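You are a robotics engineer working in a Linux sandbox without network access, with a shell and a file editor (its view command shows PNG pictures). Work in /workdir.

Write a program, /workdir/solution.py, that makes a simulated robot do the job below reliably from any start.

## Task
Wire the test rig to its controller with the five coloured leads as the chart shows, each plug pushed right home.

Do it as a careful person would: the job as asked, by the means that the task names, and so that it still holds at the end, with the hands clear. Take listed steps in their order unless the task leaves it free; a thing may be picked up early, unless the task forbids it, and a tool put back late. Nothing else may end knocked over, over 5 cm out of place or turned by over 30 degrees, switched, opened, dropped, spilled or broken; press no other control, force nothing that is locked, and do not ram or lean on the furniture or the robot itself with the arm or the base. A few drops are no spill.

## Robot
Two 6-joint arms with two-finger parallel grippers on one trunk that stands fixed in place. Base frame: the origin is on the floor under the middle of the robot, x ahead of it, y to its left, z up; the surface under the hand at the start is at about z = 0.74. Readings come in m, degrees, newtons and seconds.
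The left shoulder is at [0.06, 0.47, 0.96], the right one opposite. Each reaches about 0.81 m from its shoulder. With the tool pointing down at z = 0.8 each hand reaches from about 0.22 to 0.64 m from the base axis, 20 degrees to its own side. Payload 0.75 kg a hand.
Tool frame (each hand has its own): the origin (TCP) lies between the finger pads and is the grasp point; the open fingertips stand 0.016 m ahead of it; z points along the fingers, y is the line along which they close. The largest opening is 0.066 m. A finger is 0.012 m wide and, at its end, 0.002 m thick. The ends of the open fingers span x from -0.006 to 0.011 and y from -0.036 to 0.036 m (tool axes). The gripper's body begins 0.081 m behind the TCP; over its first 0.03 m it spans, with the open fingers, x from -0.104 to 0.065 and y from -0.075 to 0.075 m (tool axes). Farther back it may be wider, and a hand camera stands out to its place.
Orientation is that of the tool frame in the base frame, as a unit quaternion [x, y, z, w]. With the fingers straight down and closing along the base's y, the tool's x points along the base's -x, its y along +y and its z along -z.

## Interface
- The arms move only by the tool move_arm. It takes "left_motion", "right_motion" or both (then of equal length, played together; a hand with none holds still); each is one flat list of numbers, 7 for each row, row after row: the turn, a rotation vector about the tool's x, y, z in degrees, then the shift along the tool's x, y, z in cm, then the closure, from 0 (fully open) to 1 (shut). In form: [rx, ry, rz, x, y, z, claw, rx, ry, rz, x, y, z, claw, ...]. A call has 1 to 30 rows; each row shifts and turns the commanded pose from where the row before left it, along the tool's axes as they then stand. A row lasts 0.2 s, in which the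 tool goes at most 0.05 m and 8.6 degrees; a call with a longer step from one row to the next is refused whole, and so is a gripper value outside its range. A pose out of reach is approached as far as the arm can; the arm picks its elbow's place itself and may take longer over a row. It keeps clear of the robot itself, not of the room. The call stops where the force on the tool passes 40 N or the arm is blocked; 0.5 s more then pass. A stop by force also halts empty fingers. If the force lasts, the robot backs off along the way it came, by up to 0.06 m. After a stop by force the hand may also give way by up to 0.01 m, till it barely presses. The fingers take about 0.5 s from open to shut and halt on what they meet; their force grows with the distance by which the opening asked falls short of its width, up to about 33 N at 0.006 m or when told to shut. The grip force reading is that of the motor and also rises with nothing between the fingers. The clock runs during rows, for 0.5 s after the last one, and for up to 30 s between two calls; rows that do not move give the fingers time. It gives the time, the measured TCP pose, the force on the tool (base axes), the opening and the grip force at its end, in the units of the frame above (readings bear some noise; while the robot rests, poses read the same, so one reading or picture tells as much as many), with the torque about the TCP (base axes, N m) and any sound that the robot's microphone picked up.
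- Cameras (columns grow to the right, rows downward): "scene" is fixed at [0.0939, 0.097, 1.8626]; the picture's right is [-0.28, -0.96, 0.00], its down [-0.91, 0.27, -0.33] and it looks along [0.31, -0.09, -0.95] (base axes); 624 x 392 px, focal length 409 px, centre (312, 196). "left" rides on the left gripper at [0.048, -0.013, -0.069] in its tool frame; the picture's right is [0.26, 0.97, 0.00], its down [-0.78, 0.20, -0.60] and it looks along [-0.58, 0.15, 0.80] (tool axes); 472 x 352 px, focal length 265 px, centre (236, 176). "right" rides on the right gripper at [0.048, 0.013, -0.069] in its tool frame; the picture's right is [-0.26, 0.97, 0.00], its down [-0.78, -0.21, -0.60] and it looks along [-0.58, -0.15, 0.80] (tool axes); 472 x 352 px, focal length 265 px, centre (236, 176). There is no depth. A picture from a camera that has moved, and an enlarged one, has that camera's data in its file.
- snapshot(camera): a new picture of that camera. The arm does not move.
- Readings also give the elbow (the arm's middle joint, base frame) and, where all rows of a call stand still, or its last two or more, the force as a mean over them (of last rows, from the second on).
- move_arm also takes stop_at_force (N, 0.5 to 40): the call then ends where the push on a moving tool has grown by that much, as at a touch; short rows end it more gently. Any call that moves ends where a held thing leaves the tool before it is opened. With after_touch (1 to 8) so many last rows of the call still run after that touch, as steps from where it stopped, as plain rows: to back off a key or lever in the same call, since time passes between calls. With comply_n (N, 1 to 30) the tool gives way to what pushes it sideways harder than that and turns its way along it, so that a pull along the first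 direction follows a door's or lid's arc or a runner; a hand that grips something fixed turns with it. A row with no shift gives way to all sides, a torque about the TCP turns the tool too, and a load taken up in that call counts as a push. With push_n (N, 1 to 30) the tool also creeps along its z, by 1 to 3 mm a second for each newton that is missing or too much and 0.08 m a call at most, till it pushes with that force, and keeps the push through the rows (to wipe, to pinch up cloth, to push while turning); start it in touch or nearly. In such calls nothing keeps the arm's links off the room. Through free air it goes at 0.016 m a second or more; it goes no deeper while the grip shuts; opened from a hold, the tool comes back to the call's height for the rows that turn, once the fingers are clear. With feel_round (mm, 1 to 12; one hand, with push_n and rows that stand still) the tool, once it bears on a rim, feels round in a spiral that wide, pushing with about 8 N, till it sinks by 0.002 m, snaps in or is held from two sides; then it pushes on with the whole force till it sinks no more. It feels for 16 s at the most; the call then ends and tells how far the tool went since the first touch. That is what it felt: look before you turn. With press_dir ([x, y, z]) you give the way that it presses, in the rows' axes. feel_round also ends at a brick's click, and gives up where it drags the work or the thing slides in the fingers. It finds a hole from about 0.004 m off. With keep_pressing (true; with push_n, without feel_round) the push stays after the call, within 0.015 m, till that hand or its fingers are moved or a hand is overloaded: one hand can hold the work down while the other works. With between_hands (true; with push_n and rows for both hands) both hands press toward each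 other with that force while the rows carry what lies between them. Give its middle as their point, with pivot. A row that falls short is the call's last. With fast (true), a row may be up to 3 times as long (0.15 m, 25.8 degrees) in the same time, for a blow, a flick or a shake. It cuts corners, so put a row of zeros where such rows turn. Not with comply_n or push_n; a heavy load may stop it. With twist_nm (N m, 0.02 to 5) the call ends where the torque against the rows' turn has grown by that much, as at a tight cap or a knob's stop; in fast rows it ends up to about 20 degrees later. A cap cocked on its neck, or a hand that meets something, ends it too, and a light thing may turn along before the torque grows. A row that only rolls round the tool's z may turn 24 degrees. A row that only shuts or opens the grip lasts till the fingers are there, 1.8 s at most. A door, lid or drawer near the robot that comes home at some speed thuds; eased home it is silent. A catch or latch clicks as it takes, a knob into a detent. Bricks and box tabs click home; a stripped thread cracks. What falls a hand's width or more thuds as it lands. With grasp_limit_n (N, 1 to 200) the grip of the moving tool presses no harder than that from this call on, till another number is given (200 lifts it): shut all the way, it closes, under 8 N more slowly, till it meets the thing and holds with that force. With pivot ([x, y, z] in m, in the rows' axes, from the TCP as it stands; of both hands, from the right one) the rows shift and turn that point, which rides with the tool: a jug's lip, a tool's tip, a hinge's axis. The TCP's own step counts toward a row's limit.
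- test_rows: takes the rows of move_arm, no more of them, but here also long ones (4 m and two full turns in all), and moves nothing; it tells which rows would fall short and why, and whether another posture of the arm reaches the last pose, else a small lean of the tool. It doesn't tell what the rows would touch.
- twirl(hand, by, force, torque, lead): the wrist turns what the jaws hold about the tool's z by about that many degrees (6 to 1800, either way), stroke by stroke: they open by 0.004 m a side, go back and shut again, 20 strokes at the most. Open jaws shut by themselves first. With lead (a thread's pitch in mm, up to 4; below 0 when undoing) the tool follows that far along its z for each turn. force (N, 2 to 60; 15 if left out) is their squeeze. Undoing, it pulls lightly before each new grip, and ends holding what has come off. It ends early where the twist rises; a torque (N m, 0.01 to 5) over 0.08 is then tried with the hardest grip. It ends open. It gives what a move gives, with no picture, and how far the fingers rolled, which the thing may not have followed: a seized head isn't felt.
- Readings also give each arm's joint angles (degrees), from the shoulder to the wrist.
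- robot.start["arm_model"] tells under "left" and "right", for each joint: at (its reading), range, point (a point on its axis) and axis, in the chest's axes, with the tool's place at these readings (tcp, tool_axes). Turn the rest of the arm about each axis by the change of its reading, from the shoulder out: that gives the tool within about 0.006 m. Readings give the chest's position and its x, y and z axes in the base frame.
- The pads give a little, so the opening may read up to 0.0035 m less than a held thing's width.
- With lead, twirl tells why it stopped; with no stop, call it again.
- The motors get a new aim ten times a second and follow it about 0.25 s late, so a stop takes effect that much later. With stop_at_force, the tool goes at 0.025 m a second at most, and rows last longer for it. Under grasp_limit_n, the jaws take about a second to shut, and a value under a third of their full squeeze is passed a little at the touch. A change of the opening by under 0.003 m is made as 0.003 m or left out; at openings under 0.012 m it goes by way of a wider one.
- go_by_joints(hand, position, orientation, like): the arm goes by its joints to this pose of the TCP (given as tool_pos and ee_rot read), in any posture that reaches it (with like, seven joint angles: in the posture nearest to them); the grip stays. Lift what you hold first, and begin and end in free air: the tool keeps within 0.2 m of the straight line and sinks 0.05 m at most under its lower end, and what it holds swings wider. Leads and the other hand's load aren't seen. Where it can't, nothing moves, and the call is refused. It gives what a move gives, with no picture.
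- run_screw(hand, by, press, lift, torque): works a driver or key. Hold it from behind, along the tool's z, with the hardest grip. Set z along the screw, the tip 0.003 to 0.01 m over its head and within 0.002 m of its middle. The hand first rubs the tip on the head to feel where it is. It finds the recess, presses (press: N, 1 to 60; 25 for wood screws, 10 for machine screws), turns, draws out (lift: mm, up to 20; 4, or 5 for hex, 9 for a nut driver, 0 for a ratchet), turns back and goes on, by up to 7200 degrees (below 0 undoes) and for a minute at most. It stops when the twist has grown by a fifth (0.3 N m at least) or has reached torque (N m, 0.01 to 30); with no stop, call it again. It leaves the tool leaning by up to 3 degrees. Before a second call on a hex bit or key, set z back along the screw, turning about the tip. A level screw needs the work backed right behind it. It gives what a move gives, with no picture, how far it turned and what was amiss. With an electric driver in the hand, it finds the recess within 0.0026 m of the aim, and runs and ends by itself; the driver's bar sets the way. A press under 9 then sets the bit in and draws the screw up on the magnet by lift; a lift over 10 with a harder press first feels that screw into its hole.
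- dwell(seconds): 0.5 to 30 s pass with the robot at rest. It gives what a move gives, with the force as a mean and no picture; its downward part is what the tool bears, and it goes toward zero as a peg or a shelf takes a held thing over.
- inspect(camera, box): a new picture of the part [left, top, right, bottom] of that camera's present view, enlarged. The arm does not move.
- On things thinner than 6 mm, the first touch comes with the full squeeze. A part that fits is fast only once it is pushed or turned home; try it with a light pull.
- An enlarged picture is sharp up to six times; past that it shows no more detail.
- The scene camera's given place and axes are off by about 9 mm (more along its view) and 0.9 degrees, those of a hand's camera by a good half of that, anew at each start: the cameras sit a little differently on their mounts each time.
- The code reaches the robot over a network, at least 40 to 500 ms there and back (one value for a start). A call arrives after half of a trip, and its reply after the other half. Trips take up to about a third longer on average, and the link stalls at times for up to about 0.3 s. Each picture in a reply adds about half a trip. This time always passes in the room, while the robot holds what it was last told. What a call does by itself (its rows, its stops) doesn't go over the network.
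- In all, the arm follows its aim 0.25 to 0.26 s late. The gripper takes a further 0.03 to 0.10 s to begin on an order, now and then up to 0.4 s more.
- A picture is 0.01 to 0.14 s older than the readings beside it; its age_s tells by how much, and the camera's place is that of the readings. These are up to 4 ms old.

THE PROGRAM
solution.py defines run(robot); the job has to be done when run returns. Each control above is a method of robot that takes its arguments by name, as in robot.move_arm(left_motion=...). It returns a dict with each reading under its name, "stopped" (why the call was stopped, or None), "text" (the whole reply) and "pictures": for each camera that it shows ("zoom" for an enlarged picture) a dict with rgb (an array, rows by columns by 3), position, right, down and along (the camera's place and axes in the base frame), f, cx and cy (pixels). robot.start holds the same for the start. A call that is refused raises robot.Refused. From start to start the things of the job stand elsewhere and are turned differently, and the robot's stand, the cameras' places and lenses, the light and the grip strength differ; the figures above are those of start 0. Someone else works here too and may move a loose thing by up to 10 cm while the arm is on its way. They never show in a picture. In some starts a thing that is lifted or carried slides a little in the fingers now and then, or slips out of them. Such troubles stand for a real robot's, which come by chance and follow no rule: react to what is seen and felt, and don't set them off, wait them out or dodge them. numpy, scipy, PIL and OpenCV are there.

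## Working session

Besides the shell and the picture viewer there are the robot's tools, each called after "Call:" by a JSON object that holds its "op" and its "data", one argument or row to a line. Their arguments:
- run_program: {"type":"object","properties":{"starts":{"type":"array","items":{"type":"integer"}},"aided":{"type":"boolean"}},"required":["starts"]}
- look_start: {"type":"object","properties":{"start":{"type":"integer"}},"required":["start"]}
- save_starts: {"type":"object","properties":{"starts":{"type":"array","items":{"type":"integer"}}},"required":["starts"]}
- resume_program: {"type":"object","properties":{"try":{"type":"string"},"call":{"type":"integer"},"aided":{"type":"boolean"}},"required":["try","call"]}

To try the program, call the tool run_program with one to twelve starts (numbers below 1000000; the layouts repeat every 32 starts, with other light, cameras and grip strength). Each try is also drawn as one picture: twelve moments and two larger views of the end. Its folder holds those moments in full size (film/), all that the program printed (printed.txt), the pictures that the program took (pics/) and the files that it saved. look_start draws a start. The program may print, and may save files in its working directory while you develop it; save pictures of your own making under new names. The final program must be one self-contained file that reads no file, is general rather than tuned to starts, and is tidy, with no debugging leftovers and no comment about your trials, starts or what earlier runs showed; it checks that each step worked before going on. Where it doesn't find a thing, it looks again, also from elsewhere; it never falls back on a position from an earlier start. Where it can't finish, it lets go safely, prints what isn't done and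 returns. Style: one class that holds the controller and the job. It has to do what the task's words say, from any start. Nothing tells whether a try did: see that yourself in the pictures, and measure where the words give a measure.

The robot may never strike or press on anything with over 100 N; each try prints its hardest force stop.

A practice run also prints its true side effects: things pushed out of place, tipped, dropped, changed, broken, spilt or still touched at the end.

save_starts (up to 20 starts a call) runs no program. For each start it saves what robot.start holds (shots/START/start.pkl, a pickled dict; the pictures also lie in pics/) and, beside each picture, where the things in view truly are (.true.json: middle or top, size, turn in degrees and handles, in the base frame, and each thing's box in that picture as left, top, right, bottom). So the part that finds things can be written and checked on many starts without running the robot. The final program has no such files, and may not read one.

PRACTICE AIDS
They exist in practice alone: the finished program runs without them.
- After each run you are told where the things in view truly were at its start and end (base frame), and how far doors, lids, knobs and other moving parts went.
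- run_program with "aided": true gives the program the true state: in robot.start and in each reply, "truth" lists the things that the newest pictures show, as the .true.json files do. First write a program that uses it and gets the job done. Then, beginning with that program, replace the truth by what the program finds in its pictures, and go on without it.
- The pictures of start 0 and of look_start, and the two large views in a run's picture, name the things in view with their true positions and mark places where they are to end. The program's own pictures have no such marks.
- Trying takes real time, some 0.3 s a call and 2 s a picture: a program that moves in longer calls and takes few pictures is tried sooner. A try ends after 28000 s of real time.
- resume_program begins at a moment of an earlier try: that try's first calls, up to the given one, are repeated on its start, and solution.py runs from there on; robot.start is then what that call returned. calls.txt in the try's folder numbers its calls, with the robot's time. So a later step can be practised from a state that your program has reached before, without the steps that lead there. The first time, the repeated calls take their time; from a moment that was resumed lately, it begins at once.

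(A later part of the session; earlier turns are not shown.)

```bash
cd /workdir && cat src/c_see.py
```

```text
    # -------------------------------------------------------------- pictures

    @staticmethod
    def view_of(picture):
        """A picture with its camera, coloured so that the table and panels read 1, 1, 1."""
        axes = np.column_stack([picture["right"], picture["down"], picture["along"]])
        rgb = picture["rgb"].astype(np.float32) + 1
        pixels = rgb[::4, ::4].reshape(-1, 3)
        pale = pixels[pixels.min(axis=1) > 0.55 * pixels.max(axis=1)]
        level = pale.mean(axis=1, keepdims=True)
        lit = level[:, 0] > 0.65 * np.percentile(level, 90)
        white = np.median((pale / level)[lit], axis=0) * np.median(level[lit])
        return SimpleNamespace(
            rgb=cv2.GaussianBlur(rgb / white, (0, 0), 0.7), hidden=np.zeros(rgb.shape[:2], np.uint8),
            pose=frame(picture["position"], Rotation.from_matrix(axes).as_matrix()),
            focal=picture["f"], centre=np.array([picture["cx"], picture["cy"]]),
            size=np.array(rgb.shape[1::-1]))

    def look(self, camera, at=None):
        """A new picture, enlarged to just take in the given points if there are any."""
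        arm = self.arms.get(camera)
        lens = SimpleNamespace(**vars(arm.lens if arm else self.scene))
        if arm:
            lens.pose = self.pose(camera) @ arm.mount
        if at is None:
            reply, name = self.robot.snapshot(camera=camera), camera
        else:
            pixels = np.clip(self.project(lens, at), 0, lens.size)
            half = lens.size * np.clip((np.ptp(pixels, axis=0) / lens.size).max(), 0.2, 1) / 2
            middle = np.clip((pixels.min(axis=0) + pixels.max(axis=0)) / 2, half, lens.size - half)
            box = [int(round(value)) for value in (*(middle - half), *(middle + half))]
            reply, name = self.robot.inspect(camera=camera, box=box), "zoom"
        self.state = {**self.state, **reply}
        view = self.view_of(reply["pictures"][name])
        view.pose = self.pose(camera) @ arm.mount if arm else lens.pose
        if arm:
            self.hide_fingers(view, self.pose(camera), self.opening(camera))
        return view

    @staticmethod
    def project(view, points):
        local = carry(inverse(view.pose), points)
        return view.centre + view.focal * local[..., :2] / np.maximum(local[..., 2:], 1e-3)

    @staticmethod
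    def sample(image, pixels, outside=np.nan):
        grid = np.clip(pixels - 0.5, -9, 9999).astype(np.float32).reshape(len(pixels), -1, 2)
        values = cv2.remap(image, grid, None, cv2.INTER_LINEAR, borderValue=(outside,) * 4)
        return values.reshape(pixels.shape[:-1] + image.shape[2:])

    def hide(self, view, corners, margin=0.0):
        """Mark a convex solid as something that the picture cannot see past."""
        hull = cv2.convexHull(np.clip(self.project(view, corners), -9999, 9999).astype(np.int32))
        cv2.fillConvexPoly(view.hidden, hull, 1)
        cv2.polylines(view.hidden, [hull], True, 1, 1 + int(2 * margin * view.focal))

    @staticmethod
    def finger(corners, side, opening):
        return (np.array(corners) + (0, opening / 2, 0)) * (1, side, 1)

    def hide_fingers(self, view, tool, opening):
        for side in (-1, 1):
            corners = self.finger((TIP_BACK, TIP_OUTER, TIP_FRONT, *KNUCKLE), side, opening)
            self.hide(view, carry(tool, corners), margin=0.007)

    def flatten(self, view, points):
        """The picture's colours at a grid of points; NaN where it does not show them."""
        pixels = self.project(view, points)
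        rgb = self.sample(view.rgb, pixels)
        rgb[self.sample(view.hidden, pixels, 1) > 0] = np.nan
        return rgb

    @staticmethod
    def is_colour(rgb, colour):
        red, green, blue = np.moveaxis(np.log(rgb + 0.05), -1, 0)
        if colour == "black":
            # The black plastic is a little bluer than the table, and shadows are less so.
            return (rgb.max(axis=-1) < 0.55) & (np.ptp([red, green, blue], axis=0) < 0.45) & (2 * blue > red + green)
        if colour == "red":
            return (red - green > 0.55) & (green - blue < 0.3)
        if colour == "yellow":
            return (green - blue > 0.45) & (red - green > -0.1)
        if colour == "green":
            return (green - red > 0.4) & (green - blue > 0.12)
        return (blue - red > 0.65) & (blue - green > 0.35)

    @staticmethod
    def strength(view, colour):
        """An image that is high on this colour and low on the table and the panels."""
        weights = {"red": (1, -0.5, -0.5), "yellow": (0.5, 0.5, -1), "green": (-1, 1, 0),
                   "blue": (-0.7, -0.3, 1), "black": (-0.2, -0.5, -0.3)}
        return view.rgb @ np.float32(weights[colour])

    def fit(self, view, image, outline, prior, spread, start=None, reach=0.03, contrast=0.03):
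        """Fit a thing's outline to the edges where the image falls off.

        outline(pose) gives short segments in the thing's frame, clockwise in the
        picture.  spread is how far the pose may be off the prior, along (m) and
        about (degrees) its own axes; reach is the angle within which edges are
        sought at first.  Returns the pose and, for each segment, whether an edge
        lies on it (1), none does (0) or it is out of sight (NaN).
        """
        pose = prior if start is None else start
        stiffness = 1 / np.r_[spread[:3], np.radians(spread[3:])] ** 2
        noise = 0.25 + view.focal / 2000
        for radius in np.geomspace(max(reach * view.focal, 4 * noise), 4 * noise, 6):
            segments = outline(pose)
            points = segments.mean(axis=1)
            ends = self.project(view, carry(pose, segments))
            along = ends[:, 1] - ends[:, 0]
            normals = along[:, ::-1] * (1, -1) / (norm(along, axis=1)[:, None] + 1e-9)
            pixels = self.project(view, carry(pose, points))
            edges, found, seen = self.find_edges(view, image, pixels, normals, radius, contrast)
            for _ in range(3):
                local = carry(inverse(view.pose) @ pose, points)
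                misses = np.sum((self.project(view, carry(pose, points)) - edges) * normals, axis=1)
                slope = np.c_[normals, -np.sum(normals * local[:, :2], axis=1) / local[:, 2]]
                slope = (slope * view.focal / local[:, 2:]) @ view.pose[:3, :3].T @ pose[:3, :3]
                jacobian = np.c_[slope, np.cross(points, slope)]
                weights = found / (1 + (3 * misses / radius) ** 2) / (radius / 2) ** 2
                drift = (gap(pose, prior).reshape(2, 3) @ pose[:3, :3]).ravel()
                step = np.linalg.solve((jacobian.T * weights) @ jacobian + np.diag(stiffness),
                                       -jacobian.T @ (weights * misses) - stiffness * drift)
                pose = nudge(pose, (step.reshape(2, 3) @ pose[:3, :3].T).ravel())
        return pose, np.where(seen, found & (np.abs(misses) < 2.5 * noise), np.nan)

    def find_edges(self, view, image, pixels, normals, radius, contrast):
        """The steepest fall of the image along each normal, within the radius."""
        offsets = np.arange(-np.ceil(radius) - 1.5, np.ceil(radius) + 2, 0.5)
        lines = pixels[:, None] + offsets[:, None] * normals[:, None]
        profile = self.sample(image, lines)
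        profile[self.sample(view.hidden, lines, 1) > 0] = np.nan
        fall = np.nan_to_num(profile[:, :-4] - profile[:, 4:])
        offsets = offsets[2:-2]
        best = 1 + np.argmax((fall * np.exp(-0.5 * (offsets / radius) ** 2))[:, 1:-1], axis=1)
        before, peak, after = (fall[np.arange(len(fall)), best + k] for k in (-1, 0, 1))
        fine = np.clip((before - after) / np.minimum(2 * (before + after - 2 * peak), -1e-6), -1, 1)
        edges = pixels + (offsets[best] + fine / 2)[:, None] * normals
        middle = profile.shape[1] // 2
        seen = ~np.isnan(profile[:, middle - 4:middle + 5]).any(axis=1)
        return edges, (peak > contrast) & (before != 0) & (after != 0), seen

    def best_fit(self, view, image, outline, prior, spread, shifts, **options):
        """The fit with the most edges, from starts shifted along the prior's axes."""
        fits = [self.fit(view, image, outline, prior, spread, prior @ frame(shift), **options)
                for shift in shifts]
        return max(fits, key=lambda fit: np.nansum(fit[1]))

    @staticmethod
    def split(start, end, count):
        points = np.linspace(start, end, count + 1)
        return np.stack([points[:-1], points[1:]], axis=1)

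    @staticmethod
    def ring(x, radius, count):
        """Points round the x axis, clockwise when seen along it."""
        angles = (np.arange(count) + 0.5) * 2 * np.pi / count
        return np.c_[np.full(count, x), radius * np.cos(angles), radius * np.sin(angles)]

    def circle(self, centre, radius, count):
        points = self.ring(0.0, radius / np.cos(np.pi / count), count) + centre
        return np.stack([points, np.roll(points, -1, axis=0)], axis=1)

    def plug_solids(self):
        corner = 1 / np.cos(np.pi / 8)
        body = [(0.0, PLUG_RADIUS), (-PLUG_BODY, PLUG_RADIUS), (-PLUG_BODY - 0.003, 0.005)]
        sleeve = [(-PLUG_BODY - 0.003, 0.0045), (-PLUG_LENGTH, 0.0028)]
        return (np.vstack([self.ring(x, radius * corner, 8) for x, radius in body]),
                np.vstack([self.ring(x, radius, 16) for x, radius in sleeve]))

    def plug_outline(self, view):
        solids = self.plug_solids()

        def outline(pose):
            pixels = [self.project(view, carry(pose, solid)).astype(np.float32) for solid in solids]
            hulls = [cv2.convexHull(own, returnPoints=False)[:, 0] for own in pixels]
            segments = []
            for own, other in ((0, 1), (1, 0)):
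                for a, b in zip(hulls[own], np.roll(hulls[own], -1)):
                    if max(solids[own][[a, b], 0]) < -PLUG_LENGTH + 0.001:
                        continue
                    count = int(norm(pixels[own][a] - pixels[own][b]) / view.focal / 0.011 + 0.5)
                    pieces = self.split(solids[own][a], solids[own][b], count)
                    middles = self.split(pixels[own][a], pixels[own][b], count).mean(axis=1)
                    cover = pixels[other][hulls[other]]
                    segments += [piece for piece, middle in zip(pieces, middles.tolist())
                                 if cv2.pointPolygonTest(cover, middle, True) < -1]
            return np.array(segments or np.zeros((1, 2, 3)))
        return outline
```

```bash
cd /workdir && cat src/d_find.py
```

```text
    # --------------------------------------------------------------- finding

    def calibrate_camera(self, hand, view):
        """Find the hand camera's true place on the gripper from its open fingers; returns whether it did."""
        segments = []
        for side in (-1, 1):
            back, outer, front, ridge_back, ridge_front = self.finger(
                (TIP_BACK, TIP_OUTER, TIP_FRONT, RIDGE_BACK, RIDGE_FRONT), side, self.opening(hand))
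            lines = [self.split(outer, ridge_back, 20)[1:], self.split(front, back, 10)[2:-2],
                     self.split(ridge_front, front, 20)[:-1]]
            segments.append(np.vstack(lines)[:, ::side])
        segments = np.vstack(segments)
        view.hidden[:] = 0
        shifts = np.mgrid[-2:3, -2:3, -2:3].reshape(3, -1).T * 0.006
        tool, hits = self.best_fit(view, self.strength(view, "black"), lambda pose: segments,
                                   self.pose(hand), [0.008] * 3 + [0.3] * 3,
                                   shifts[norm(shifts, axis=1) < 0.0125], reach=0.06)
        if np.nanmean(hits) < 0.75:
            return False
        self.arms[hand].mount = inverse(tool) @ view.pose
        return True

    @staticmethod
    def table_grid(x_range, y_range, height, cell):
        x, y = np.meshgrid(np.arange(*x_range, cell), np.arange(*y_range, cell), indexing="ij")
        return np.stack([x, y, np.full_like(x, height)], axis=-1)

    @staticmethod
    def blobs(mask, width, bridge=1):
        """The parts of a mask that are at least so many cells wide, largest first."""
        mask = mask.astype(np.uint8)
        for kind, size in ((cv2.MORPH_CLOSE, bridge), (cv2.MORPH_OPEN, width)):
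            mask = cv2.morphologyEx(mask, kind, cv2.getStructuringElement(cv2.MORPH_ELLIPSE, (size, size)))
        count, labels, stats, _ = cv2.connectedComponentsWithStats(mask)
        return [labels == k for k in sorted(range(1, count), key=lambda k: -stats[k, 4])]

    def find_boxes(self, view):
        """Place the controller by its teal lid, and the rig roughly beside it; returns whether it did."""
        box, cell = self.boxes["right"], 0.002
        grid = self.table_grid((0.3, 0.95), (-0.7, 0.7), TABLE + box.height, cell)
        red, green, blue = np.moveaxis(self.flatten(view, grid), -1, 0)
        teal = (blue > 1.35 * red) & (green > 1.2 * red) & (green < 0.7)
        for lid in self.blobs(teal, 15, bridge=9)[:3]:
            points = grid[lid][:, :2]
            far = [points[points[:, 1] == y, 0].max() for y in np.unique(points[:, 1])]
            across = np.unique(points[:, 1])
            if not (0.9 < np.ptp(across) / box.width < 1.2 and 0.85 < lid.sum() * cell ** 2 / box.width / box.depth < 1.3):
                continue
            yaw = -np.degrees(np.arctan(np.polyfit(across[25:-25], far[25:-25], 1)[0]))
            local = points @ turn("z", yaw)[:2, :2]
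            low, high = np.percentile(local, [1, 99], axis=0)
            # The box's teal flank shows on the side toward the camera, so the other side counts.
            seen_from_left = view.pose[1, 3] > points[:, 1].mean()
            middle = low[1] + 0.49 * box.width if seen_from_left else high[1] - 0.49 * box.width
            box.pose = turn("z", yaw) @ frame((high[0] - 0.99 * box.depth, middle, TABLE))
            self.boxes["left"].pose = box.pose @ frame((0, BOX_SPACING, 0))
            return True
        return False

    def socket(self, hand, index):
        box = self.boxes[hand]
        return box.pose @ frame((0, box.sockets[index], box.socket_height))

    def discs_in(self, view, plane):
        """Where dark discs of a socket's size show near a plane's y axis, in its frame."""
        y, z = np.meshgrid(np.arange(-0.2, 0.2, 0.001), np.arange(-0.06, 0.06, 0.001), indexing="ij")
        grid = np.stack([0 * y, y, z], axis=-1)
        grey = np.log(self.flatten(view, carry(plane, grid))[..., 1] + 0.1)
        inner, outer = ([np.roll(grey, step, axis=(0, 1))
                         for step in np.round(self.ring(0, radius, 16)[:, 1:]).astype(int)]
                        for radius in (7.5, 15))
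        rims = np.sort(np.nan_to_num(np.subtract(outer, inner)), axis=0)[3]
        return [grid[blob].mean(axis=0) for blob in self.blobs(rims > 0.08, 3)]

    def fit_panel(self, hand, view, index, spread):
        """A socket's pose, from the outlines of all the sockets in the picture."""
        box, prior = self.boxes[hand], self.socket(hand, index)
        centres = np.array([(0, y - box.sockets[index], 0) for y in box.sockets])
        segments = np.vstack([self.circle(centre, DISC_RADIUS, 32) for centre in centres])
        discs = self.discs_in(view, prior)
        shifts = [disc - centre for disc in discs for centre in centres if norm(disc - centre) < 2 * spread]
        if not shifts:
            return None
        sketch = np.zeros(view.hidden.shape, np.float32)
        for disc in discs:
            rim = carry(prior, self.ring(0, DISC_RADIUS, 24) + disc)
            cv2.fillConvexPoly(sketch, self.project(view, rim).astype(np.int32), 1.0)
        spreads, fits = [spread] * 3 + [4] * 3, []
        for shift in shifts:
            pose = prior @ frame(shift)
            for image, reach in ((cv2.blur(sketch, (3, 3)), 0.08), (self.strength(view, "black"), 0.012)):
                pose, hits = self.fit(view, image, lambda pose: segments, prior, spreads, pose, reach)
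            fits.append((pose, hits))
        pose, hits = max(fits, key=lambda fit: np.nansum(fit[1]))
        counts = np.nansum(hits.reshape(len(centres), -1), axis=1)
        if np.sum(counts > 12) < 3 or np.nanmean(hits) < 0.85:
            return None
        # The red socket tells the row's sockets from one another.
        rgb = self.flatten(view, carry(pose, [self.ring(0, 0.007, 12) + centre for centre in centres]))
        reds = np.sum(rgb[..., 0] > 1.35 * rgb[..., 1], axis=1) > 3
        if reds[1:].any() or not (reds[0] or box.surveyed and counts[0] < 20):
            return None
        return pose

    def on_free_table(self, view, grid):
        """Where the picture shows the table top in front of and beside the boxes."""
        mask = deepcopy(view)
        mask.hidden[:] = 0
        for box in self.boxes.values():
            corners = [(x, y * box.width / 2, z) for x in (0.004, box.depth + 0.1) for y in (-1, 1)
                       for z in (0, box.height)]
            self.hide(mask, carry(box.pose, corners))
        return self.sample(mask.hidden, self.project(view, grid), 1) == 0

    def plugs_in(self, rgb, grid, colour):
        """Poses of the plugs of this colour in a picture flattened onto the table, best first."""
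        unsure = np.isnan(rgb[..., 0]) | self.shows_others(rgb, colour, "black")
        image = cv2.blur(np.where(unsure, 0.25, self.is_colour(rgb, colour)).astype(np.float32), (3, 3))[::2, ::2]
        cells = np.moveaxis(np.mgrid[-19:20, -19:20, :1], 0, -1)[:, :, 0] * 2.0
        yaws, scores = np.arange(0, 360, 7.5), []
        for yaw in yaws:
            x, y, _ = np.moveaxis(carry(turn("z", -yaw), cells), -1, 0)
            kernel = 0
            for (back, front), (inner, outer), weight in PLUG_PATTERN:
                part = np.clip(np.minimum(x - back, front - x) / 2 + 0.5, 0, 1)
                part *= np.clip(np.minimum(np.abs(y) - inner, outer - np.abs(y)) / 2 + 0.5, 0, 1)
                kernel = kernel + weight * part / part.sum()
            scores.append(cv2.filter2D(image, -1, kernel.astype(np.float32), borderType=cv2.BORDER_REPLICATE))
        best, plugs = np.max(scores, axis=0), []
        while best.max() > 0.72 and len(plugs) < 5:
            row, column = np.unravel_index(best.argmax(), best.shape)
            yaw = yaws[np.argmax([score[row, column] for score in scores])]
            plugs.append(frame(grid[2 * row, 2 * column]) @ turn("z", yaw) @ frame((0.015, 0, 0)))
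            cv2.circle(best, (int(column), int(row)), 14, 0, -1)
        return plugs

    def shows_others(self, rgb, *colours):
        return np.any([self.is_colour(rgb, other) for other in PIN if other not in colours], axis=0)

    def leads_in(self, rgb, colour):
        """Where a picture flattened onto the table shows this lead, and how far each place is from the others."""
        own, others = (cv2.morphologyEx(mask.astype(np.uint8), cv2.MORPH_OPEN, np.ones((2, 2)))
                       for mask in (self.is_colour(rgb, colour), self.shows_others(rgb, colour)))
        return own > 0, cv2.distanceTransform(1 - others, cv2.DIST_L2, 3) / np.float32(1000)

    def at(self, image, grid, points, outside):
        """Values of an image of the table at these points."""
        return self.sample(image, (points - grid[0, 0])[..., 1::-1] / 0.001 + 0.5, outside)
```

```bash
cd /workdir && cat src/e_job.py
```

```text
    # ------------------------------------------------------------------- job

    def park(self, *hands):
        """Draw the hands back to where they hide nothing from the scene camera."""
        ways = {hand: [frame((x, SIDE[hand] * y, 1.03)) @ attitude(0) for x, y in ((0.2, 0.2), (0.02, 0.17))]
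                for hand in hands if self.reading(hand)[0, 3] > 0.1}
        if ways:
            self.move_hands(ways)

    def unpark(self, *hands):
        ways = {hand: [frame((0.2, SIDE[hand] * 0.2, 1.03)) @ attitude(0)]
                for hand in hands if self.reading(hand)[0, 3] < 0.1}
        if ways:
            self.move_hands(ways)

    def easiest_roll(self, hand, poses, tilt=TILT):
        """The least roll of the tool about these poses' x that leaves the joints room."""
        def merit(roll):
            spare = min(self.spare_reach(hand, pose @ attitude(tilt, roll)) for pose in poses)
            return min(spare, 12) - 0.1 * abs(roll)
        return max(-SIDE[hand] * np.arange(0, 31, 10), key=merit)

    def survey(self, hand):
        """Measure a box's panel from several postures, and with it the joints' offsets."""
        box, sightings = self.boxes[hand], []
        self.unpark(hand)
        stands = [(1, 0.0, 0, 0), (3, 0.0, 0, 25), (2, 0.0, 0, -25), (2, 0.0, 25, 0), (2, 0.0, -25, 0),
                  (1, 0.03, 0, 0), (1, -0.03, 0, 15), (1, 0.06, 0, -15), (3, 0.0, 0, 0), (2, 0.0, 0, 0)]
        for index, aside, yaw, roll in stands:
            back, up = (0.05, 0.085) if box.surveyed else (0.065, 0.11)
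            stand = self.socket(hand, index) @ turn("z", yaw) @ frame((-back, aside, up))
            roll = roll or self.easiest_roll(hand, [stand])
            stand = stand @ frame((0, 0.085 * np.sin(np.radians(-roll)), 0)) @ attitude(TILT, roll)
            if len(sightings) == 4 or self.spare_reach(hand, stand) < 0:
                continue
            self.move(hand, stand)
            socket = self.fit_panel(hand, self.look(hand), index, 0.015 if box.surveyed else 0.035)
            if socket is not None:
                origin = socket @ frame((0, -box.sockets[index], -box.socket_height))
                sightings.append((self.reading(hand), self.joints(hand), inverse(self.pose(hand)) @ origin))
                self.adjust(hand, sightings)
        if len(sightings) < 2:
            raise RuntimeError(f"the {box.name}'s sockets were not found")

    def adjust(self, hand, sightings):
        """The joint offsets and the upright box that agree best with the sightings."""
        def box_at(values):
            return frame(values[6:9]) @ turn("z", values[9])

        def misses(values):
            offsets, own = values[:6], []
            for reading, angles, seen in sightings:
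                tool = self.correction(hand, angles, offsets) @ reading
                miss = gap(box_at(values), tool @ seen)
                own += [miss[:3] / 0.001, miss[3:] / 0.005]
            return np.concatenate([*own, offsets / 0.04, gap(tool, reading)[:3] / 0.005,
                                   [(values[8] - TABLE) / 0.001]])

        box = self.boxes[hand]
        values = least_squares(misses, np.r_[np.zeros(6), box.pose[:3, 3], heading(box.pose)]).x
        self.arms[hand].offsets, box.pose, box.surveyed = values[:6], box_at(values), True
```

```bash
cd /workdir && cat src/f_job.py
```

```text
    def scan(self, closely=False):
        """Picture the table from above; returns the poses of its loose plugs by colour, likeliest first."""
        front = min(box.pose[0, 3] for box in self.boxes.values())
        span = [self.boxes[hand].pose[1, 3] + 0.42 * SIDE[hand] for hand in ("right", "left")]
        grid = self.table_grid((front - 0.33, front + 0.1), span, TABLE + PLUG_RADIUS, 0.001)
        rgb = np.full(grid.shape, np.nan, np.float32)
        for part in np.array_split(np.arange(grid.shape[1]), 3):
            view = self.look("scene", grid[:, part].reshape(-1, 3)[::23])
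            rgb[:, part] = self.level(self.flatten(view, grid[:, part]))
        rgb[~self.on_free_table(self.scene, grid)] = np.nan
        if closely:
            self.scan_by_hand(rgb, grid, front)
        self.note("scan", rgb)
        rgb[grid[..., 0] < front - 0.315] = np.nan
        self.table, loose = SimpleNamespace(rgb=rgb, grid=grid, leads={}, distances={}), {}
        for colour in PIN:
            self.table.leads[colour], self.table.distances[colour] = self.leads_in(rgb, colour)
            sockets = [self.target(hand, colour) for hand in SIDE if (hand, colour) in self.plugged]
            plugs = [plug for plug in self.plugs_in(rgb, grid, colour)
                     if plug[0, 3] > front - 0.297 and not any(self.seems_in(plug, socket) for socket in sockets)]
            loose[colour] = sorted((plug for plug in plugs if self.failures_at(plug) < 2 + closely), key=self.failures_at)
        return loose

    def failures_at(self, plug):
        """How often a hand has failed to take a plug at this place."""
        return sum(is_close(plug, spot, 0.02, 181) for spot in self.shunned)

    def scan_by_hand(self, rgb, grid, front):
        """Lay the hand cameras' views of the table over the scene camera's."""
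        nearest = np.full(grid.shape[:2], 0.2)
        for hand, side in SIDE.items():
            self.unpark(hand)
            self.set_claw(hand, FULL_OPENING)
            for back, y in ((0.13, 0.12), (0.13, 0.3), (0.13, 0.48), (0.27, 0.48), (0.27, 0.3), (0.27, 0.12)):
                self.move(hand, frame((front - back, side * y, TABLE + 0.25)) @ attitude(-10))
                view = self.look(hand)
                seen = self.level(self.flatten(view, grid))
                distance = norm(grid[..., :2] - (front - back + 0.02, side * y), axis=-1)
                better = (distance < nearest) & ~np.isnan(seen[..., 0]) & self.on_free_table(view, grid)
                rgb[better], nearest[better] = seen[better], distance[better]
            self.park(hand)

    @staticmethod
    def level(rgb):
        """Even out the light over a picture of the table."""
        small = np.clip(np.nan_to_num(rgb[::4, ::4], nan=1.0), 0.6, 1.6)
        light = cv2.medianBlur((small * 150).astype(np.uint8), 15) / np.float32(150)
        return rgb / cv2.resize(light, rgb.shape[1::-1])

    def seems_in(self, plug, socket):
        """Whether what looks like a lying plug is the one in this socket."""
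        eye = self.scene.pose[:3, 3]
        raised = eye + (plug[:3, 3] - eye) * (socket[2, 3] - eye[2]) / (plug[2, 3] - eye[2])
        seen = carry(inverse(socket), raised + plug[:3, 0] * -PLUG_BODY / 2)
        return -0.05 < seen[0] < 0.02 and abs(seen[1]) < 0.03 and abs(plug[:3, 0] @ socket[:3, 0]) > 0.8

    def target(self, hand, colour):
        return self.socket(hand, CHART[colour][hand == "right"])

    # -------------------------------------------------------------- planning

    def room(self, tool, opening):
        """How far the gripper at this pose stays from the trunk, the boxes and the plugs in them."""
        lines = [self.split((x, -half, z), (x, half, z), 12).reshape(-1, 3) for x, half, z in BODY]
        for side in (-1, 1):
            front, heel, *knuckle = self.finger((TIP_FRONT, HEEL, *KNUCKLE), side, opening)
            lines += [np.linspace(tip, corner, 6) for tip, corner in
                      ((front, knuckle[2]), (heel, knuckle[0]), (heel, knuckle[3]), (front, knuckle[3]))]
        blocks = [(np.eye(4), (-1, -1, 0), (TRUNK[0], 1, TRUNK[1]))]
        for box in self.boxes.values():
            half, (setback, top) = box.width / 2, box.machinery
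            blocks += [(box.pose, (0, -half, -1), (box.depth, half, box.height)),
                       (box.pose, (setback, -half, -1), (box.depth, half, top))]
        blocks += [(self.target(*end), (-0.05, -0.008, -0.008), (0, 0.008, 0.008)) for end in self.plugged]
        points, least = carry(tool, np.vstack(lines)), np.inf
        for pose, low, high in blocks:
            local = carry(inverse(pose), points)
            outside = np.maximum(low - local, local - high)
            least = min(least, (norm(np.maximum(outside, 0), axis=1) + np.minimum(outside.max(axis=1), 0)).min())
        return least

    def strain(self, hand, tool, opening):
        """The cost of gripping at this pose with too little room or too near the joints' ends."""
        room = min(self.room(tool @ frame((max(back - 0.035, 0) / 2, 0, -back)), opening + max(back - 0.016, 0) / 2)
                   for back in (0, 0.016, 0.035, 0.06, 0.085))
        spare = min(self.spare_reach(hand, pose) for pose in (tool, hovering(tool)))
        return 15000 * max(0.005 - room, 0) + 10 * max(4 - spare, 0)

    def hold(self, place=FIRM_PLACE, yaw=0, tilt=TILT, roll=0, opening=0.024, clearance=0.0005):
        """The tool's pose in the frame of a lying plug, its fingertips so far above the table."""
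        tool = frame((-place, 0, 0)) @ turn("z", yaw) @ attitude(tilt, roll) @ frame((-0.003, 0, -0.016))
        tips = [self.finger((HEEL, TIP_FRONT), side, opening) for side in (-1, 1)]
        lowest = carry(tool, np.vstack(tips))[:, 2].min()
        return tool @ frame((0, 0, (lowest + PLUG_RADIUS - clearance) / -tool[2, 2]))

    def plan_grip(self, hand, plug, spaces):
        """The best grip on a lying plug, given the space beside each place on it.

        Where another lead lies close, the fingertips stay above it.
        """
        grips = []
        ways = product(GRIP_PLACES.items(), (0, 10, -10, 180), (TILT, 10, -10), range(-40, 41, 8))
        for (place, (_, width)), yaw, tilt, roll in ways:
            lack = width / 2 + 0.0043 - spaces[place]
            firm = place == FIRM_PLACE and lack <= 0 and yaw == 0 and tilt == TILT and abs(roll) <= 16
            cost = (abs(roll) + min(abs(yaw), 20) + 1000 * abs(place - FIRM_PLACE)
                    + (0 if firm else 22 + 0.3 * abs(tilt - 10)) + (15 + 4000 * lack if lack > 0 else 0))
            opening = width + (0.0075 if abs(roll) <= 8 else 0.0045) + 0.002 * (abs(yaw) == 10)
            clearance = 0.0 if abs(roll) >= 16 else 0.004 if lack > 0 else 0.0005
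            grips.append(SimpleNamespace(place=place, opening=opening, firm=firm, cost=cost,
                                         way=(place, yaw, tilt, roll, opening, clearance)))
        best = None
        for grip in sorted(grips, key=lambda grip: grip.cost):
            if best is None or grip.cost < best.cost:
                grip.tool = self.hold(*grip.way)
                grip.cost += self.strain(hand, plug @ grip.tool, grip.opening)
                best = grip if best is None or grip.cost < best.cost else best
        return best

    def elbow_room(self, colour, plug, place=FIRM_PLACE):
        """How far the other leads lie from this place on a plug."""
        axis = [(x - place, 0, 0) for x in (-0.006, -0.002, 0.002, 0.006, 0.01)]
        return self.at(self.table.distances[colour], self.table.grid, carry(plug, axis), 0).min()

    def share_out(self, colour, plugs):
        """Which hand takes which of a lead's loose plugs."""
        hands = [hand for hand in SIDE if (hand, colour) not in self.plugged]
        plugs = sorted(plugs[:len(hands)], key=lambda plug: -plug[1, 3])
        if len(plugs) < len(hands):
            hands = ["left" if plug[1, 0] + 5 * plug[1, 3] > 0 else "right" for plug in plugs]
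        return dict(zip(hands, plugs))

    def hindrance(self, colour, plug, own_socket):
        """How much a lead, once it is plugged in, would be in the way of another lead's loose plug.

        Its plugs may stand over that plug, its loop may cover it, or catch its cord on the way to its socket.
        """
        left, right = (self.target(hand, colour) for hand in SIDE)
        tails = carry(inverse(plug), [carry(socket, (-0.04, 0, 0)) for socket in (left, right)])
        beneath = sum(15 * max(0.09 - abs(y), 0) for x, y, _ in tails if -0.14 < x < 0.04)
        middle, half = (left[:2, 3] + right[:2, 3]) / 2, (left[1, 3] - right[1, 3]) / 2
        depth = PLUG_LENGTH + np.sqrt(max(2 * (CORD_LENGTH / np.pi) ** 2 - half ** 2, 0))
        outside = (norm((plug[:2, 3] - middle) / (depth, half)) - 1) * depth
        caught = np.clip(0.5 - outside / 0.08, 0, 1) * (0.3 + (abs(own_socket[1, 3] - middle[1]) > half))
        return beneath + 2 * max(0.05 - abs(outside), 0) + 4 * half ** 2 * caught

    def choose(self, loose, whole):
        """The lead to wire next and its plugs by hand; with whole, one whose loose plugs are all in sight.

        A half-wired lead comes first, then one that lies clear and begins the order with the least hindrance.
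        """
        leads = {colour: self.share_out(colour, plugs) for colour, plugs in loose.items()}
        hindrances = {(first, later): sum(self.hindrance(first, plug, self.target(hand, later))
                                          for hand, plug in leads[later].items())
                      for first, later in permutations(leads, 2)}
        options = []
        for colour, plugs in leads.items():
            wired = sum((hand, colour) in self.plugged for hand in SIDE)
            if plugs and not (whole and wired + len(plugs) < 2):
                cost = 0.3 * sum(self.troubles.count((hand, colour)) for hand in plugs) - 0.5 * wired
                cost += sum(0.2 * (self.boxes[hand].pose[0, 3] - plug[0, 3])
                            + 10 * max(0.016 - self.elbow_room(colour, plug), 0) for hand, plug in plugs.items())
                cost += min(sum(hindrances[pair] for pair in combinations((colour, *rest), 2))
                            for rest in permutations(other for other in leads if leads[other] and other != colour))
                options.append((cost, colour, plugs))
        return min(options)[1:] if options else None

    def plan_tug(self, hand, colour, rgb, grid, end):
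        """The tool's pose that takes a lead by a free stretch of its cord, not far from this end."""
        own, space = self.leads_in(rgb, colour)
        own &= norm(grid - end, axis=-1) > 0.055
        points = grid[own]
        costs = np.abs(norm(points - end, axis=1) - 0.09) + 10 * np.maximum(0.025 - space[own], 0)
        for point in points[np.argsort(costs)][::20]:
            stretch = points[norm(points - point, axis=1) < 0.012]
            x, y, _ = np.linalg.svd(stretch - stretch.mean(axis=0))[2][0]
            place = frame((*stretch.mean(axis=0)[:2], TABLE + PLUG_RADIUS)) @ turn("z", np.degrees(np.arctan2(y, x)))
            for yaw in (0, 180):
                tool = place @ self.hold(0, yaw, 10, opening=0.03, clearance=0.001)
                if len(stretch) > 30 and self.strain(hand, tool, 0.03) == 0:
                    return tool
        raise RuntimeError("the cord cannot be reached")

    def free_spot(self, hand):
        """A place for the held plug, near where it lay, at which it could be gripped firmly."""
        load, side, other = self.arms[hand].load, SIDE[hand], OTHER[hand]
        front, (x, y) = self.boxes[hand].pose[0, 3], load.origin[:2, 3]
        anchor, reach = load.origin[:2, 3], np.inf
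        if self.arms[other].load or (other, load.colour) in self.plugged:
            anchor = (self.pose(other) if self.arms[other].load else self.target(other, load.colour))[:2, 3]
            reach = max(0.5, norm((self.pose(hand) @ load.pose)[:2, 3] - anchor))
            y = anchor[1] + side * min(side * (y - anchor[1]), reach)
        y = side * max(side * y, 0.16)
        options = []
        for outward in {np.clip(round(side * heading(load.origin)), 50, 100), 60, 0}:
            turned = turn("z", side * outward)
            for new_x, inward in product(np.arange(max(0.275, front - 0.24), front - 0.08, 0.008), np.arange(-0.04, 0.1, 0.015)):
                spot = frame((new_x, y - side * inward, TABLE + PLUG_RADIUS)) @ turned
                cost = (np.hypot(new_x - x, inward) + 2 * max(0.2 * abs(new_x - x) - inward, 0)
                        + 10 * max(0.026 - self.elbow_room(load.colour, spot), 0)
                        + 20 * max(norm(spot[:2, 3] - anchor) - reach, 0)
                        + 0.03 * norm(gap(spot, load.origin)[3:]) + 0.1 * (outward == 0))
                options.append((cost, len(options), spot))
        least, best, firm = np.inf, None, self.hold()
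        for cost, _, spot in sorted(options)[:150]:
            if cost < least:
                cost += 0.01 * self.strain(hand, spot @ firm, 0.024) + 0.02 * self.strain(hand, spot @ inverse(load.pose), 0.026)
                least, best = (cost, spot) if cost < least else (least, best)
        return best

    def offer(self, hand, back, up=0.0):
        """The tool's pose that holds the plug in front of its seat, leaning clear of the panel."""
        load = self.arms[hand].load
        tilt = np.degrees(np.arctan2(load.pose[2, 0], -load.pose[0, 0]))
        pin = frame((PIN[load.colour], 0, 0))
        tip = load.socket @ frame((-back, 0, up)) @ pin @ turn("xy", load.roll, min(tilt - TILT + 1, 0))
        return tip @ inverse(load.pose @ pin)

    def way_out(self, hand, height, inward):
        """Poses that lift the tool off the table, draw it back from the panel and slacken its lead."""
        here = self.pose(hand)
        back = min(self.boxes[hand].pose[0, 3] - 0.11 - here[0, 3], 0)
        return [frame((share * back, -SIDE[hand] * inward * (1 + 2 * share) / 3, max(TABLE + z - here[2, 3], 0))) @ here
                for share, z in ((0, 0.035), (1, height))]

    # ------------------------------------------------------------- measuring

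    def plug_box(self, plug, margin):
        return carry(plug, [(x, y, 0) for x in (-PLUG_LENGTH - margin, margin) for y in (-margin, margin)])

    def look_past_others(self, hand, colour, plug, margin):
        """A picture of a plug's place, in which the other leads are marked as things that may cover it."""
        view = self.look(hand, self.plug_box(plug, margin))
        others = cv2.blur(self.shows_others(view.rgb, colour).astype(np.float32), (7, 7)) > 0.9
        view.others = (others & (view.hidden == 0)).astype(np.uint8)
        view.hidden |= others
        return view

    @staticmethod
    def block(pose, low, high):
        """Points that fill a block in a pose's frame."""
        return carry(pose, list(product(*(np.arange(first, last + 1e-4, 0.002) for first, last in zip(low, high)))))
< truncated lines 244-378 >
...  self.move(hand, entry @ above, stride=0.02)
        view = self.look_past_others(hand, colour, plug, 0.04)

        def risk(start):
            crossing = self.share(view, view.hidden, self.block(start, (-0.006, -0.006, 0), (0.016, 0.006, 0.016)), 1)
            return crossing + 3 * norm(gap(start, entry)) + (self.room(start, 0.0) < 0.003)

        start = min((frame((x, y, 0)) @ entry for x, y in product(np.arange(-0.03, 0.031, 0.006), repeat=2)), key=risk)
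        self.note("edge", view, plug, start, entry, risk(start))
        self.set_opening(hand, 0.0)
        self.move(hand, start @ above, start @ frame((0, 0, -0.004)), stride=0.015)
        self.settle(hand, start, 0.001, 2)
        self.settle(hand, entry, 0.0015, 2)
        self.set_opening(hand, grip.opening)
        return self.sight(hand, colour, plug, 0.006)[0]

    def draw_back(self, hand):
        """Draw the held plug back from under the other leads."""
        load = self.arms[hand].load
        goal = frame(-0.035 * load.origin[:3, 0] + (0, 0, 0.004)) @ self.pose(hand)
        if self.room(goal, 0.015) > 0.003:
            self.move(hand, goal, stride=0.012)
            load.origin = load.origin @ frame((-0.035, 0, 0))

    def is_fouled(self, hand):
        """Lift the held plug a little; returns whether another lead comes along on it."""
        load = self.arms[hand].load
        self.move(hand, frame((0, 0, 0.03)) @ self.pose(hand), stride=0.012)
        plug = self.pose(hand) @ load.pose
        view = self.look_past_others(hand, load.colour, plug, 0.012)
        self.note("foul", view, plug, self.share(view, view.others, self.block(plug, (-0.026, -0.003, 0.004), (0, 0.003, 0.004))))
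        return self.share(view, view.others, self.block(plug, (-0.026, -0.003, 0.004), (0, 0.003, 0.004))) > 0.04

    def pick(self, hand, colour, plug):
        """Take hold of a lying plug; one that cannot be gripped firmly is first laid in a better place."""
        spaces = {place: self.elbow_room(colour, plug, place) for place in GRIP_PLACES}
        for _ in range(5):
            plug, grip, crowded = self.line_up(hand, colour, plug, spaces)
            self.set_opening(hand, 0.0)
            self.note("gripped", hand, self.opening(hand))
            least, most = GRIP_PLACES[grip.place]
            if not least < self.opening(hand) < most:
                spaces[grip.place] = min(spaces[grip.place], most / 2 + 0.004) - 0.004
                self.let_go(hand)
                continue
            socket = self.target(hand, colour)
            self.arms[hand].load = SimpleNamespace(
                colour=colour, pose=inverse(self.pose(hand)) @ plug, origin=plug, socket=socket,
                roll=self.easiest_roll(hand, [socket @ frame((-back, 0, 0.008)) for back in (0.005, 0.06)]))
            if crowded:
                self.draw_back(hand)
            if grip.firm and not (crowded and self.is_fouled(hand)):
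                return
            plug, spaces = self.lay(hand), dict.fromkeys(GRIP_PLACES, np.inf)
        raise RuntimeError("the plug cannot be gripped firmly")

    def tug(self, hand, colour):
        """Draw a plug that cannot be found or taken into the open by its cord."""
        cord = self.table.grid[self.table.leads[colour]]
        if not len(cord):
            raise RuntimeError("the lead is not in sight")
        end, rgb, grid = cord[np.argmax(SIDE[hand] * cord[:, 1])], self.table.rgb, self.table.grid
        self.set_claw(hand, 0.05)
        tool = self.plan_tug(hand, colour, rgb, grid, end)
        self.hover(hand, hovering(tool))
        x, y, z = tool[:3, 3]
        grid = self.table_grid((x - 0.05, x + 0.05), (y - 0.05, y + 0.05), TABLE + 0.004, 0.001)
        tool = self.plan_tug(hand, colour, self.flatten(self.look(hand), grid), grid, end)
        self.note("tug", hand, end, tool, round(heading(tool)))
        self.set_claw(hand, 0.03)
        self.move(hand, tool @ frame((0, 0, -0.04)), tool @ frame((0, 0, -0.004)), stride=0.015)
        self.settle(hand, tool, 0.001, 2)
        self.set_opening(hand, 0.0)
        self.note("gripped", hand, self.opening(hand))
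        pull = (tool[:3, 3] - end) * (1, 1, 0)
        pull *= np.clip(norm(pull) + 0.02, 0.08, 0.14) / norm(pull)
        pull[0] = np.clip(tool[0, 3] + pull[0], 0.29, self.boxes[hand].pose[0, 3] - 0.1) - tool[0, 3]
        self.move(hand, *(frame(share * pull + (0, 0, up)) @ tool for share, up in ((0.1, 0.05), (0.9, 0.05), (1, 0.012))),
                  stride=0.015)
        self.let_go(hand)
        self.shunned.clear()

    def lay(self, hand):
        """Put the held plug down at a free spot and let go; returns the spot."""
        spot = self.free_spot(hand)
        self.note("spot", hand, spot, round(heading(spot)))
        goal = spot @ inverse(self.arms[hand].load.pose)
        self.move(hand, *self.way_out(hand, 0.045, 0.01), frame((0, 0, 0.035)) @ goal, frame((0, 0, 0.006)) @ goal,
                  stride=0.02)
        self.settle(hand, goal, 0.002, 2)
        self.let_go(hand)
        return spot

    def let_go(self, hand):
        self.arms[hand].load = None
        self.set_opening(hand, 0.026)
        self.move(hand, self.pose(hand) @ frame((0, 0, -0.05)), stride=0.02)

    def put_back(self, hand, colour):
        """Empty a hand whose plug did not get into its socket."""
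        load = self.arms[hand].load
        if load and self.opening(hand) > 0.002 and self.pose(hand)[2, 3] > TABLE + 0.025:
            self.note("putback", hand, colour)
            self.lay(hand)
        elif self.arms[hand].claw == 1:
            self.let_go(hand)

    def bring(self, hands):
        """Carry the held plugs in step to the front of their sockets; returns whether they got there."""
        for _ in range(3):
            ways = {}
            for hand in filter(self.holds, hands):
                load = self.arms[hand].load
                load.pose = self.unrolled(load.pose)
                ways[hand] = [*self.way_out(hand, 0.08, 0.025), self.offer(hand, 0.065, 0.035), self.offer(hand, 0.05)]
            if not ways or not self.drive(ways, 0.025):
                return True
        return False

    def insert(self, hand, colour):
        """Line the held plug up with its socket and push it in."""
        load, pin = self.arms[hand].load, PIN[colour]
        for miss in ((0, 0, 0), (0, 0, 0), (0, 0, 0.002), (0, 0, -0.002)):
            if not self.holds(hand):
                raise RuntimeError("the plug slipped from the fingers")
            self.settle(hand, self.offer(hand, 0.04), 0.003, 2)
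            view = self.look(hand, np.vstack([self.plug_box(self.pose(hand) @ load.pose, 0.012),
                                              carry(load.socket, self.ring(0, 0.016, 8))]))
            load.pose = self.fit_held(hand, view)
            load.socket = frame(miss) @ self.fit_socket(view, self.target(hand, colour), self.pose(hand) @ load.pose,
                                                        colour, (0.0003, 0.002, 0.002))
            home = self.offer(hand, 0.0)
            self.note("inhand", load.pose, round(np.degrees(np.arctan2(load.pose[2, 0], -load.pose[0, 0])), 1), load.roll, self.room(home, 0.015))
            if self.room(home, 0.015) < 0.001 or not is_close(load.pose, inverse(self.hold()), 0.012, 14):
                raise RuntimeError("the plug has slid too far in the fingers")
            for back in (0.014, 0.008, 0.003):
                self.move(hand, self.offer(hand, pin + back), stride=0.012)
            self.settle(hand, self.offer(hand, pin + 0.003), 0.002, 2)
            if self.press(hand, home, load.socket[:3, 0], pin) < 0.003 and self.holds(hand):
                return
            self.drive({hand: [self.offer(hand, pin + 0.01)]}, 0.005)
        raise RuntimeError("the plug does not go into its socket")

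    def press(self, hand, home, way, pin):
        """Push the held plug on, ever harder, till it sinks no more; returns how far it is from home."""
        def remainder():
            return (home[:3, 3] - self.pose(hand)[:3, 3]) @ way

        for force in PUSHES:
            left = remainder()
            self.note("press", force, gap(self.pose(hand), home)[:3], self.state[hand + "_ft_force"])
            goal = min(left - np.clip(left, 0.001, 0.003), pin - 0.004)
            if self.drive({hand: [frame(-goal * way) @ home]}, 0.004, force * way):
                return remainder()
            seated = force >= 16 and remainder() < 0.002 and left - remainder() < 0.0004
            missed = force >= 9 and remainder() > pin - 0.0015
            if seated or missed or remainder() < -0.003:
                break
        self.note("pressed", force, gap(self.pose(hand), home)[:3], self.state[hand + "_ft_force"])
        self.drive({hand: [self.pose(hand)]}, 0.01, 0.01 * way)
        return remainder()

    def reseat(self, hand, colour, out):
        """Grip a plug that stands out of its socket and push it on."""
        socket = self.target(hand, colour)
        home = socket @ turn("x", self.easiest_roll(hand, [socket])) @ self.hold()
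        goal = frame(-out * socket[:3, 0]) @ home
        self.set_claw(hand, 0.028)
        self.move(hand, goal @ frame((0, 0, -0.06)), goal @ frame((0, 0, -0.015)), stride=0.02)
        self.settle(hand, goal, 0.0008, 4)
        self.set_opening(hand, 0.0)
        self.press(hand, home, socket[:3, 0], PIN[colour])
        self.let_go(hand)

    def withdraw(self, *hands):
        """Lift the empty hands clear of everything and park them."""
        for hand in hands:
            self.arms[hand].load = None
            self.set_claw(hand, max(self.opening(hand), 0.026))
            for _ in range(3):
                if self.pose(hand)[2, 3] < TABLE + 0.16:
                    self.drive({hand: self.way_out(hand, 0.2, 0.0)[1:]})
        self.park(*hands)

    # --------------------------------------------------------------- the job

    def prepare(self):
        """Calibrate the cameras and the arms, and measure where the sockets are."""
        for hand, side in SIDE.items():
            view = self.view_of(self.robot.start["pictures"][hand])
            for y in (0.3, 0.15, 0.4, None):
                if self.calibrate_camera(hand, view):
                    break
                if y is None:
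                    raise RuntimeError(f"the {hand} camera does not show its fingers clearly")
                self.move(hand, frame((0.33, side * y, TABLE + 0.2)) @ attitude(0))
                view = self.look(hand)
        self.park(*SIDE)
        seen = self.boxes["right"].pose if any(self.find_boxes(self.look("scene")) for _ in range(2)) else None
        if seen is None:
            self.unpark("right")
            self.move("right", frame((0.42, -0.18, TABLE + 0.42)) @ attitude(0))
            if not self.find_boxes(self.look("right")):
                raise RuntimeError("the controller is not in sight")
        for hand in ("right", "left"):
            self.survey(hand)
        self.park(*SIDE)
        if seen is not None:
            self.scene.pose = self.boxes["right"].pose @ inverse(seen) @ self.scene.pose

    def check(self, hand, colour):
        """See that a plug is home, and press it on where it is not."""
        for tries_left in (2, 1, 0):
            self.plugged.pop((hand, colour), None)
            out = self.stands_out(hand, colour)
            self.note("seat", hand, colour, out and round(1000 * out, 1))
            if out is None:
                raise RuntimeError("the socket is empty")
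            self.plugged[hand, colour] = out
            if out < HOME_GAP:
                return
            if tries_left:
                self.reseat(hand, colour, out)
        raise RuntimeError("the plug does not go right home")

    def plug_in(self, hand, colour):
        self.insert(hand, colour)
        self.let_go(hand)
        self.check(hand, colour)

    def attempt(self, step, hand, colour, *more):
        """Do a step on one end of a lead; returns whether it worked."""
        try:
            step(hand, colour, *more)
        except (RuntimeError, self.robot.Refused) as why:
            print(f"{hand} hand, {colour} lead: {why}")
            self.troubles.append((hand, colour))
            return False
        return True

    def connect(self, colour, plugs):
        """Take up a lead by its loose ends and plug them in; the hands end empty and parked."""
        self.unpark(*plugs)
        for hand, plug in plugs.items():
            if not self.attempt(self.pick, hand, colour, plug):
                self.shunned.append(plug)
                break
        else:
            if self.bring(plugs):
                for hand in plugs:
                    self.attempt(self.plug_in, hand, colour)
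            else:
                self.troubles += [(hand, colour) for hand in plugs]
        for hand in plugs:
            self.attempt(self.put_back, hand, colour)
        self.withdraw(*plugs)

    def recover(self, hand, colour):
        """Look for a missing plug in its socket, or else draw it out by its cord."""
        self.unpark(hand)
        self.set_claw(hand, FULL_OPENING)
        self.attempt(self.check, hand, colour)
        if (hand, colour) not in self.plugged:
            self.attempt(self.tug, hand, colour)
        self.withdraw(hand)

    def check_all(self):
        self.note("finalcheck")
        self.unpark(*SIDE)
        for hand in SIDE:
            self.set_claw(hand, FULL_OPENING)
            for colour in sorted(PIN, key=lambda colour: CHART[colour][hand == "right"]):
                self.attempt(self.check, hand, colour)
            self.withdraw(hand)

    def undone(self):
        return [end for end in product(SIDE, PIN) if self.plugged.get(end, np.inf) >= HOME_GAP]

    def plug_all(self, patience):
        """Plug in the loose ends, till none is left or so many steps have failed."""
        while len(self.troubles) < patience:
            missing = [end for end in self.undone() if end not in self.plugged]
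            if not missing:
                return
            task = self.choose(self.scan(), whole=True) or self.choose(self.scan(closely=True), whole=False)
            if task:
                self.connect(*task)
            else:
                self.recover(*min(missing, key=self.troubles.count))

    def wire(self):
        self.prepare()
        for patience in (10, 20, 30):
            self.plug_all(patience)
            self.check_all()
            if not self.undone():
                return

    def run(self):
        try:
            self.wire()
        except (RuntimeError, self.robot.Refused) as why:
            print(f"Stopped: {why}")
            for hand in SIDE:
                self.set_opening(hand, max(self.opening(hand), 0.026))
        for hand, colour in self.undone():
            print(f"Not done: the {colour} plug is not home in the {self.boxes[hand].name}")


def run(robot):
    Wiring(robot).run()
```

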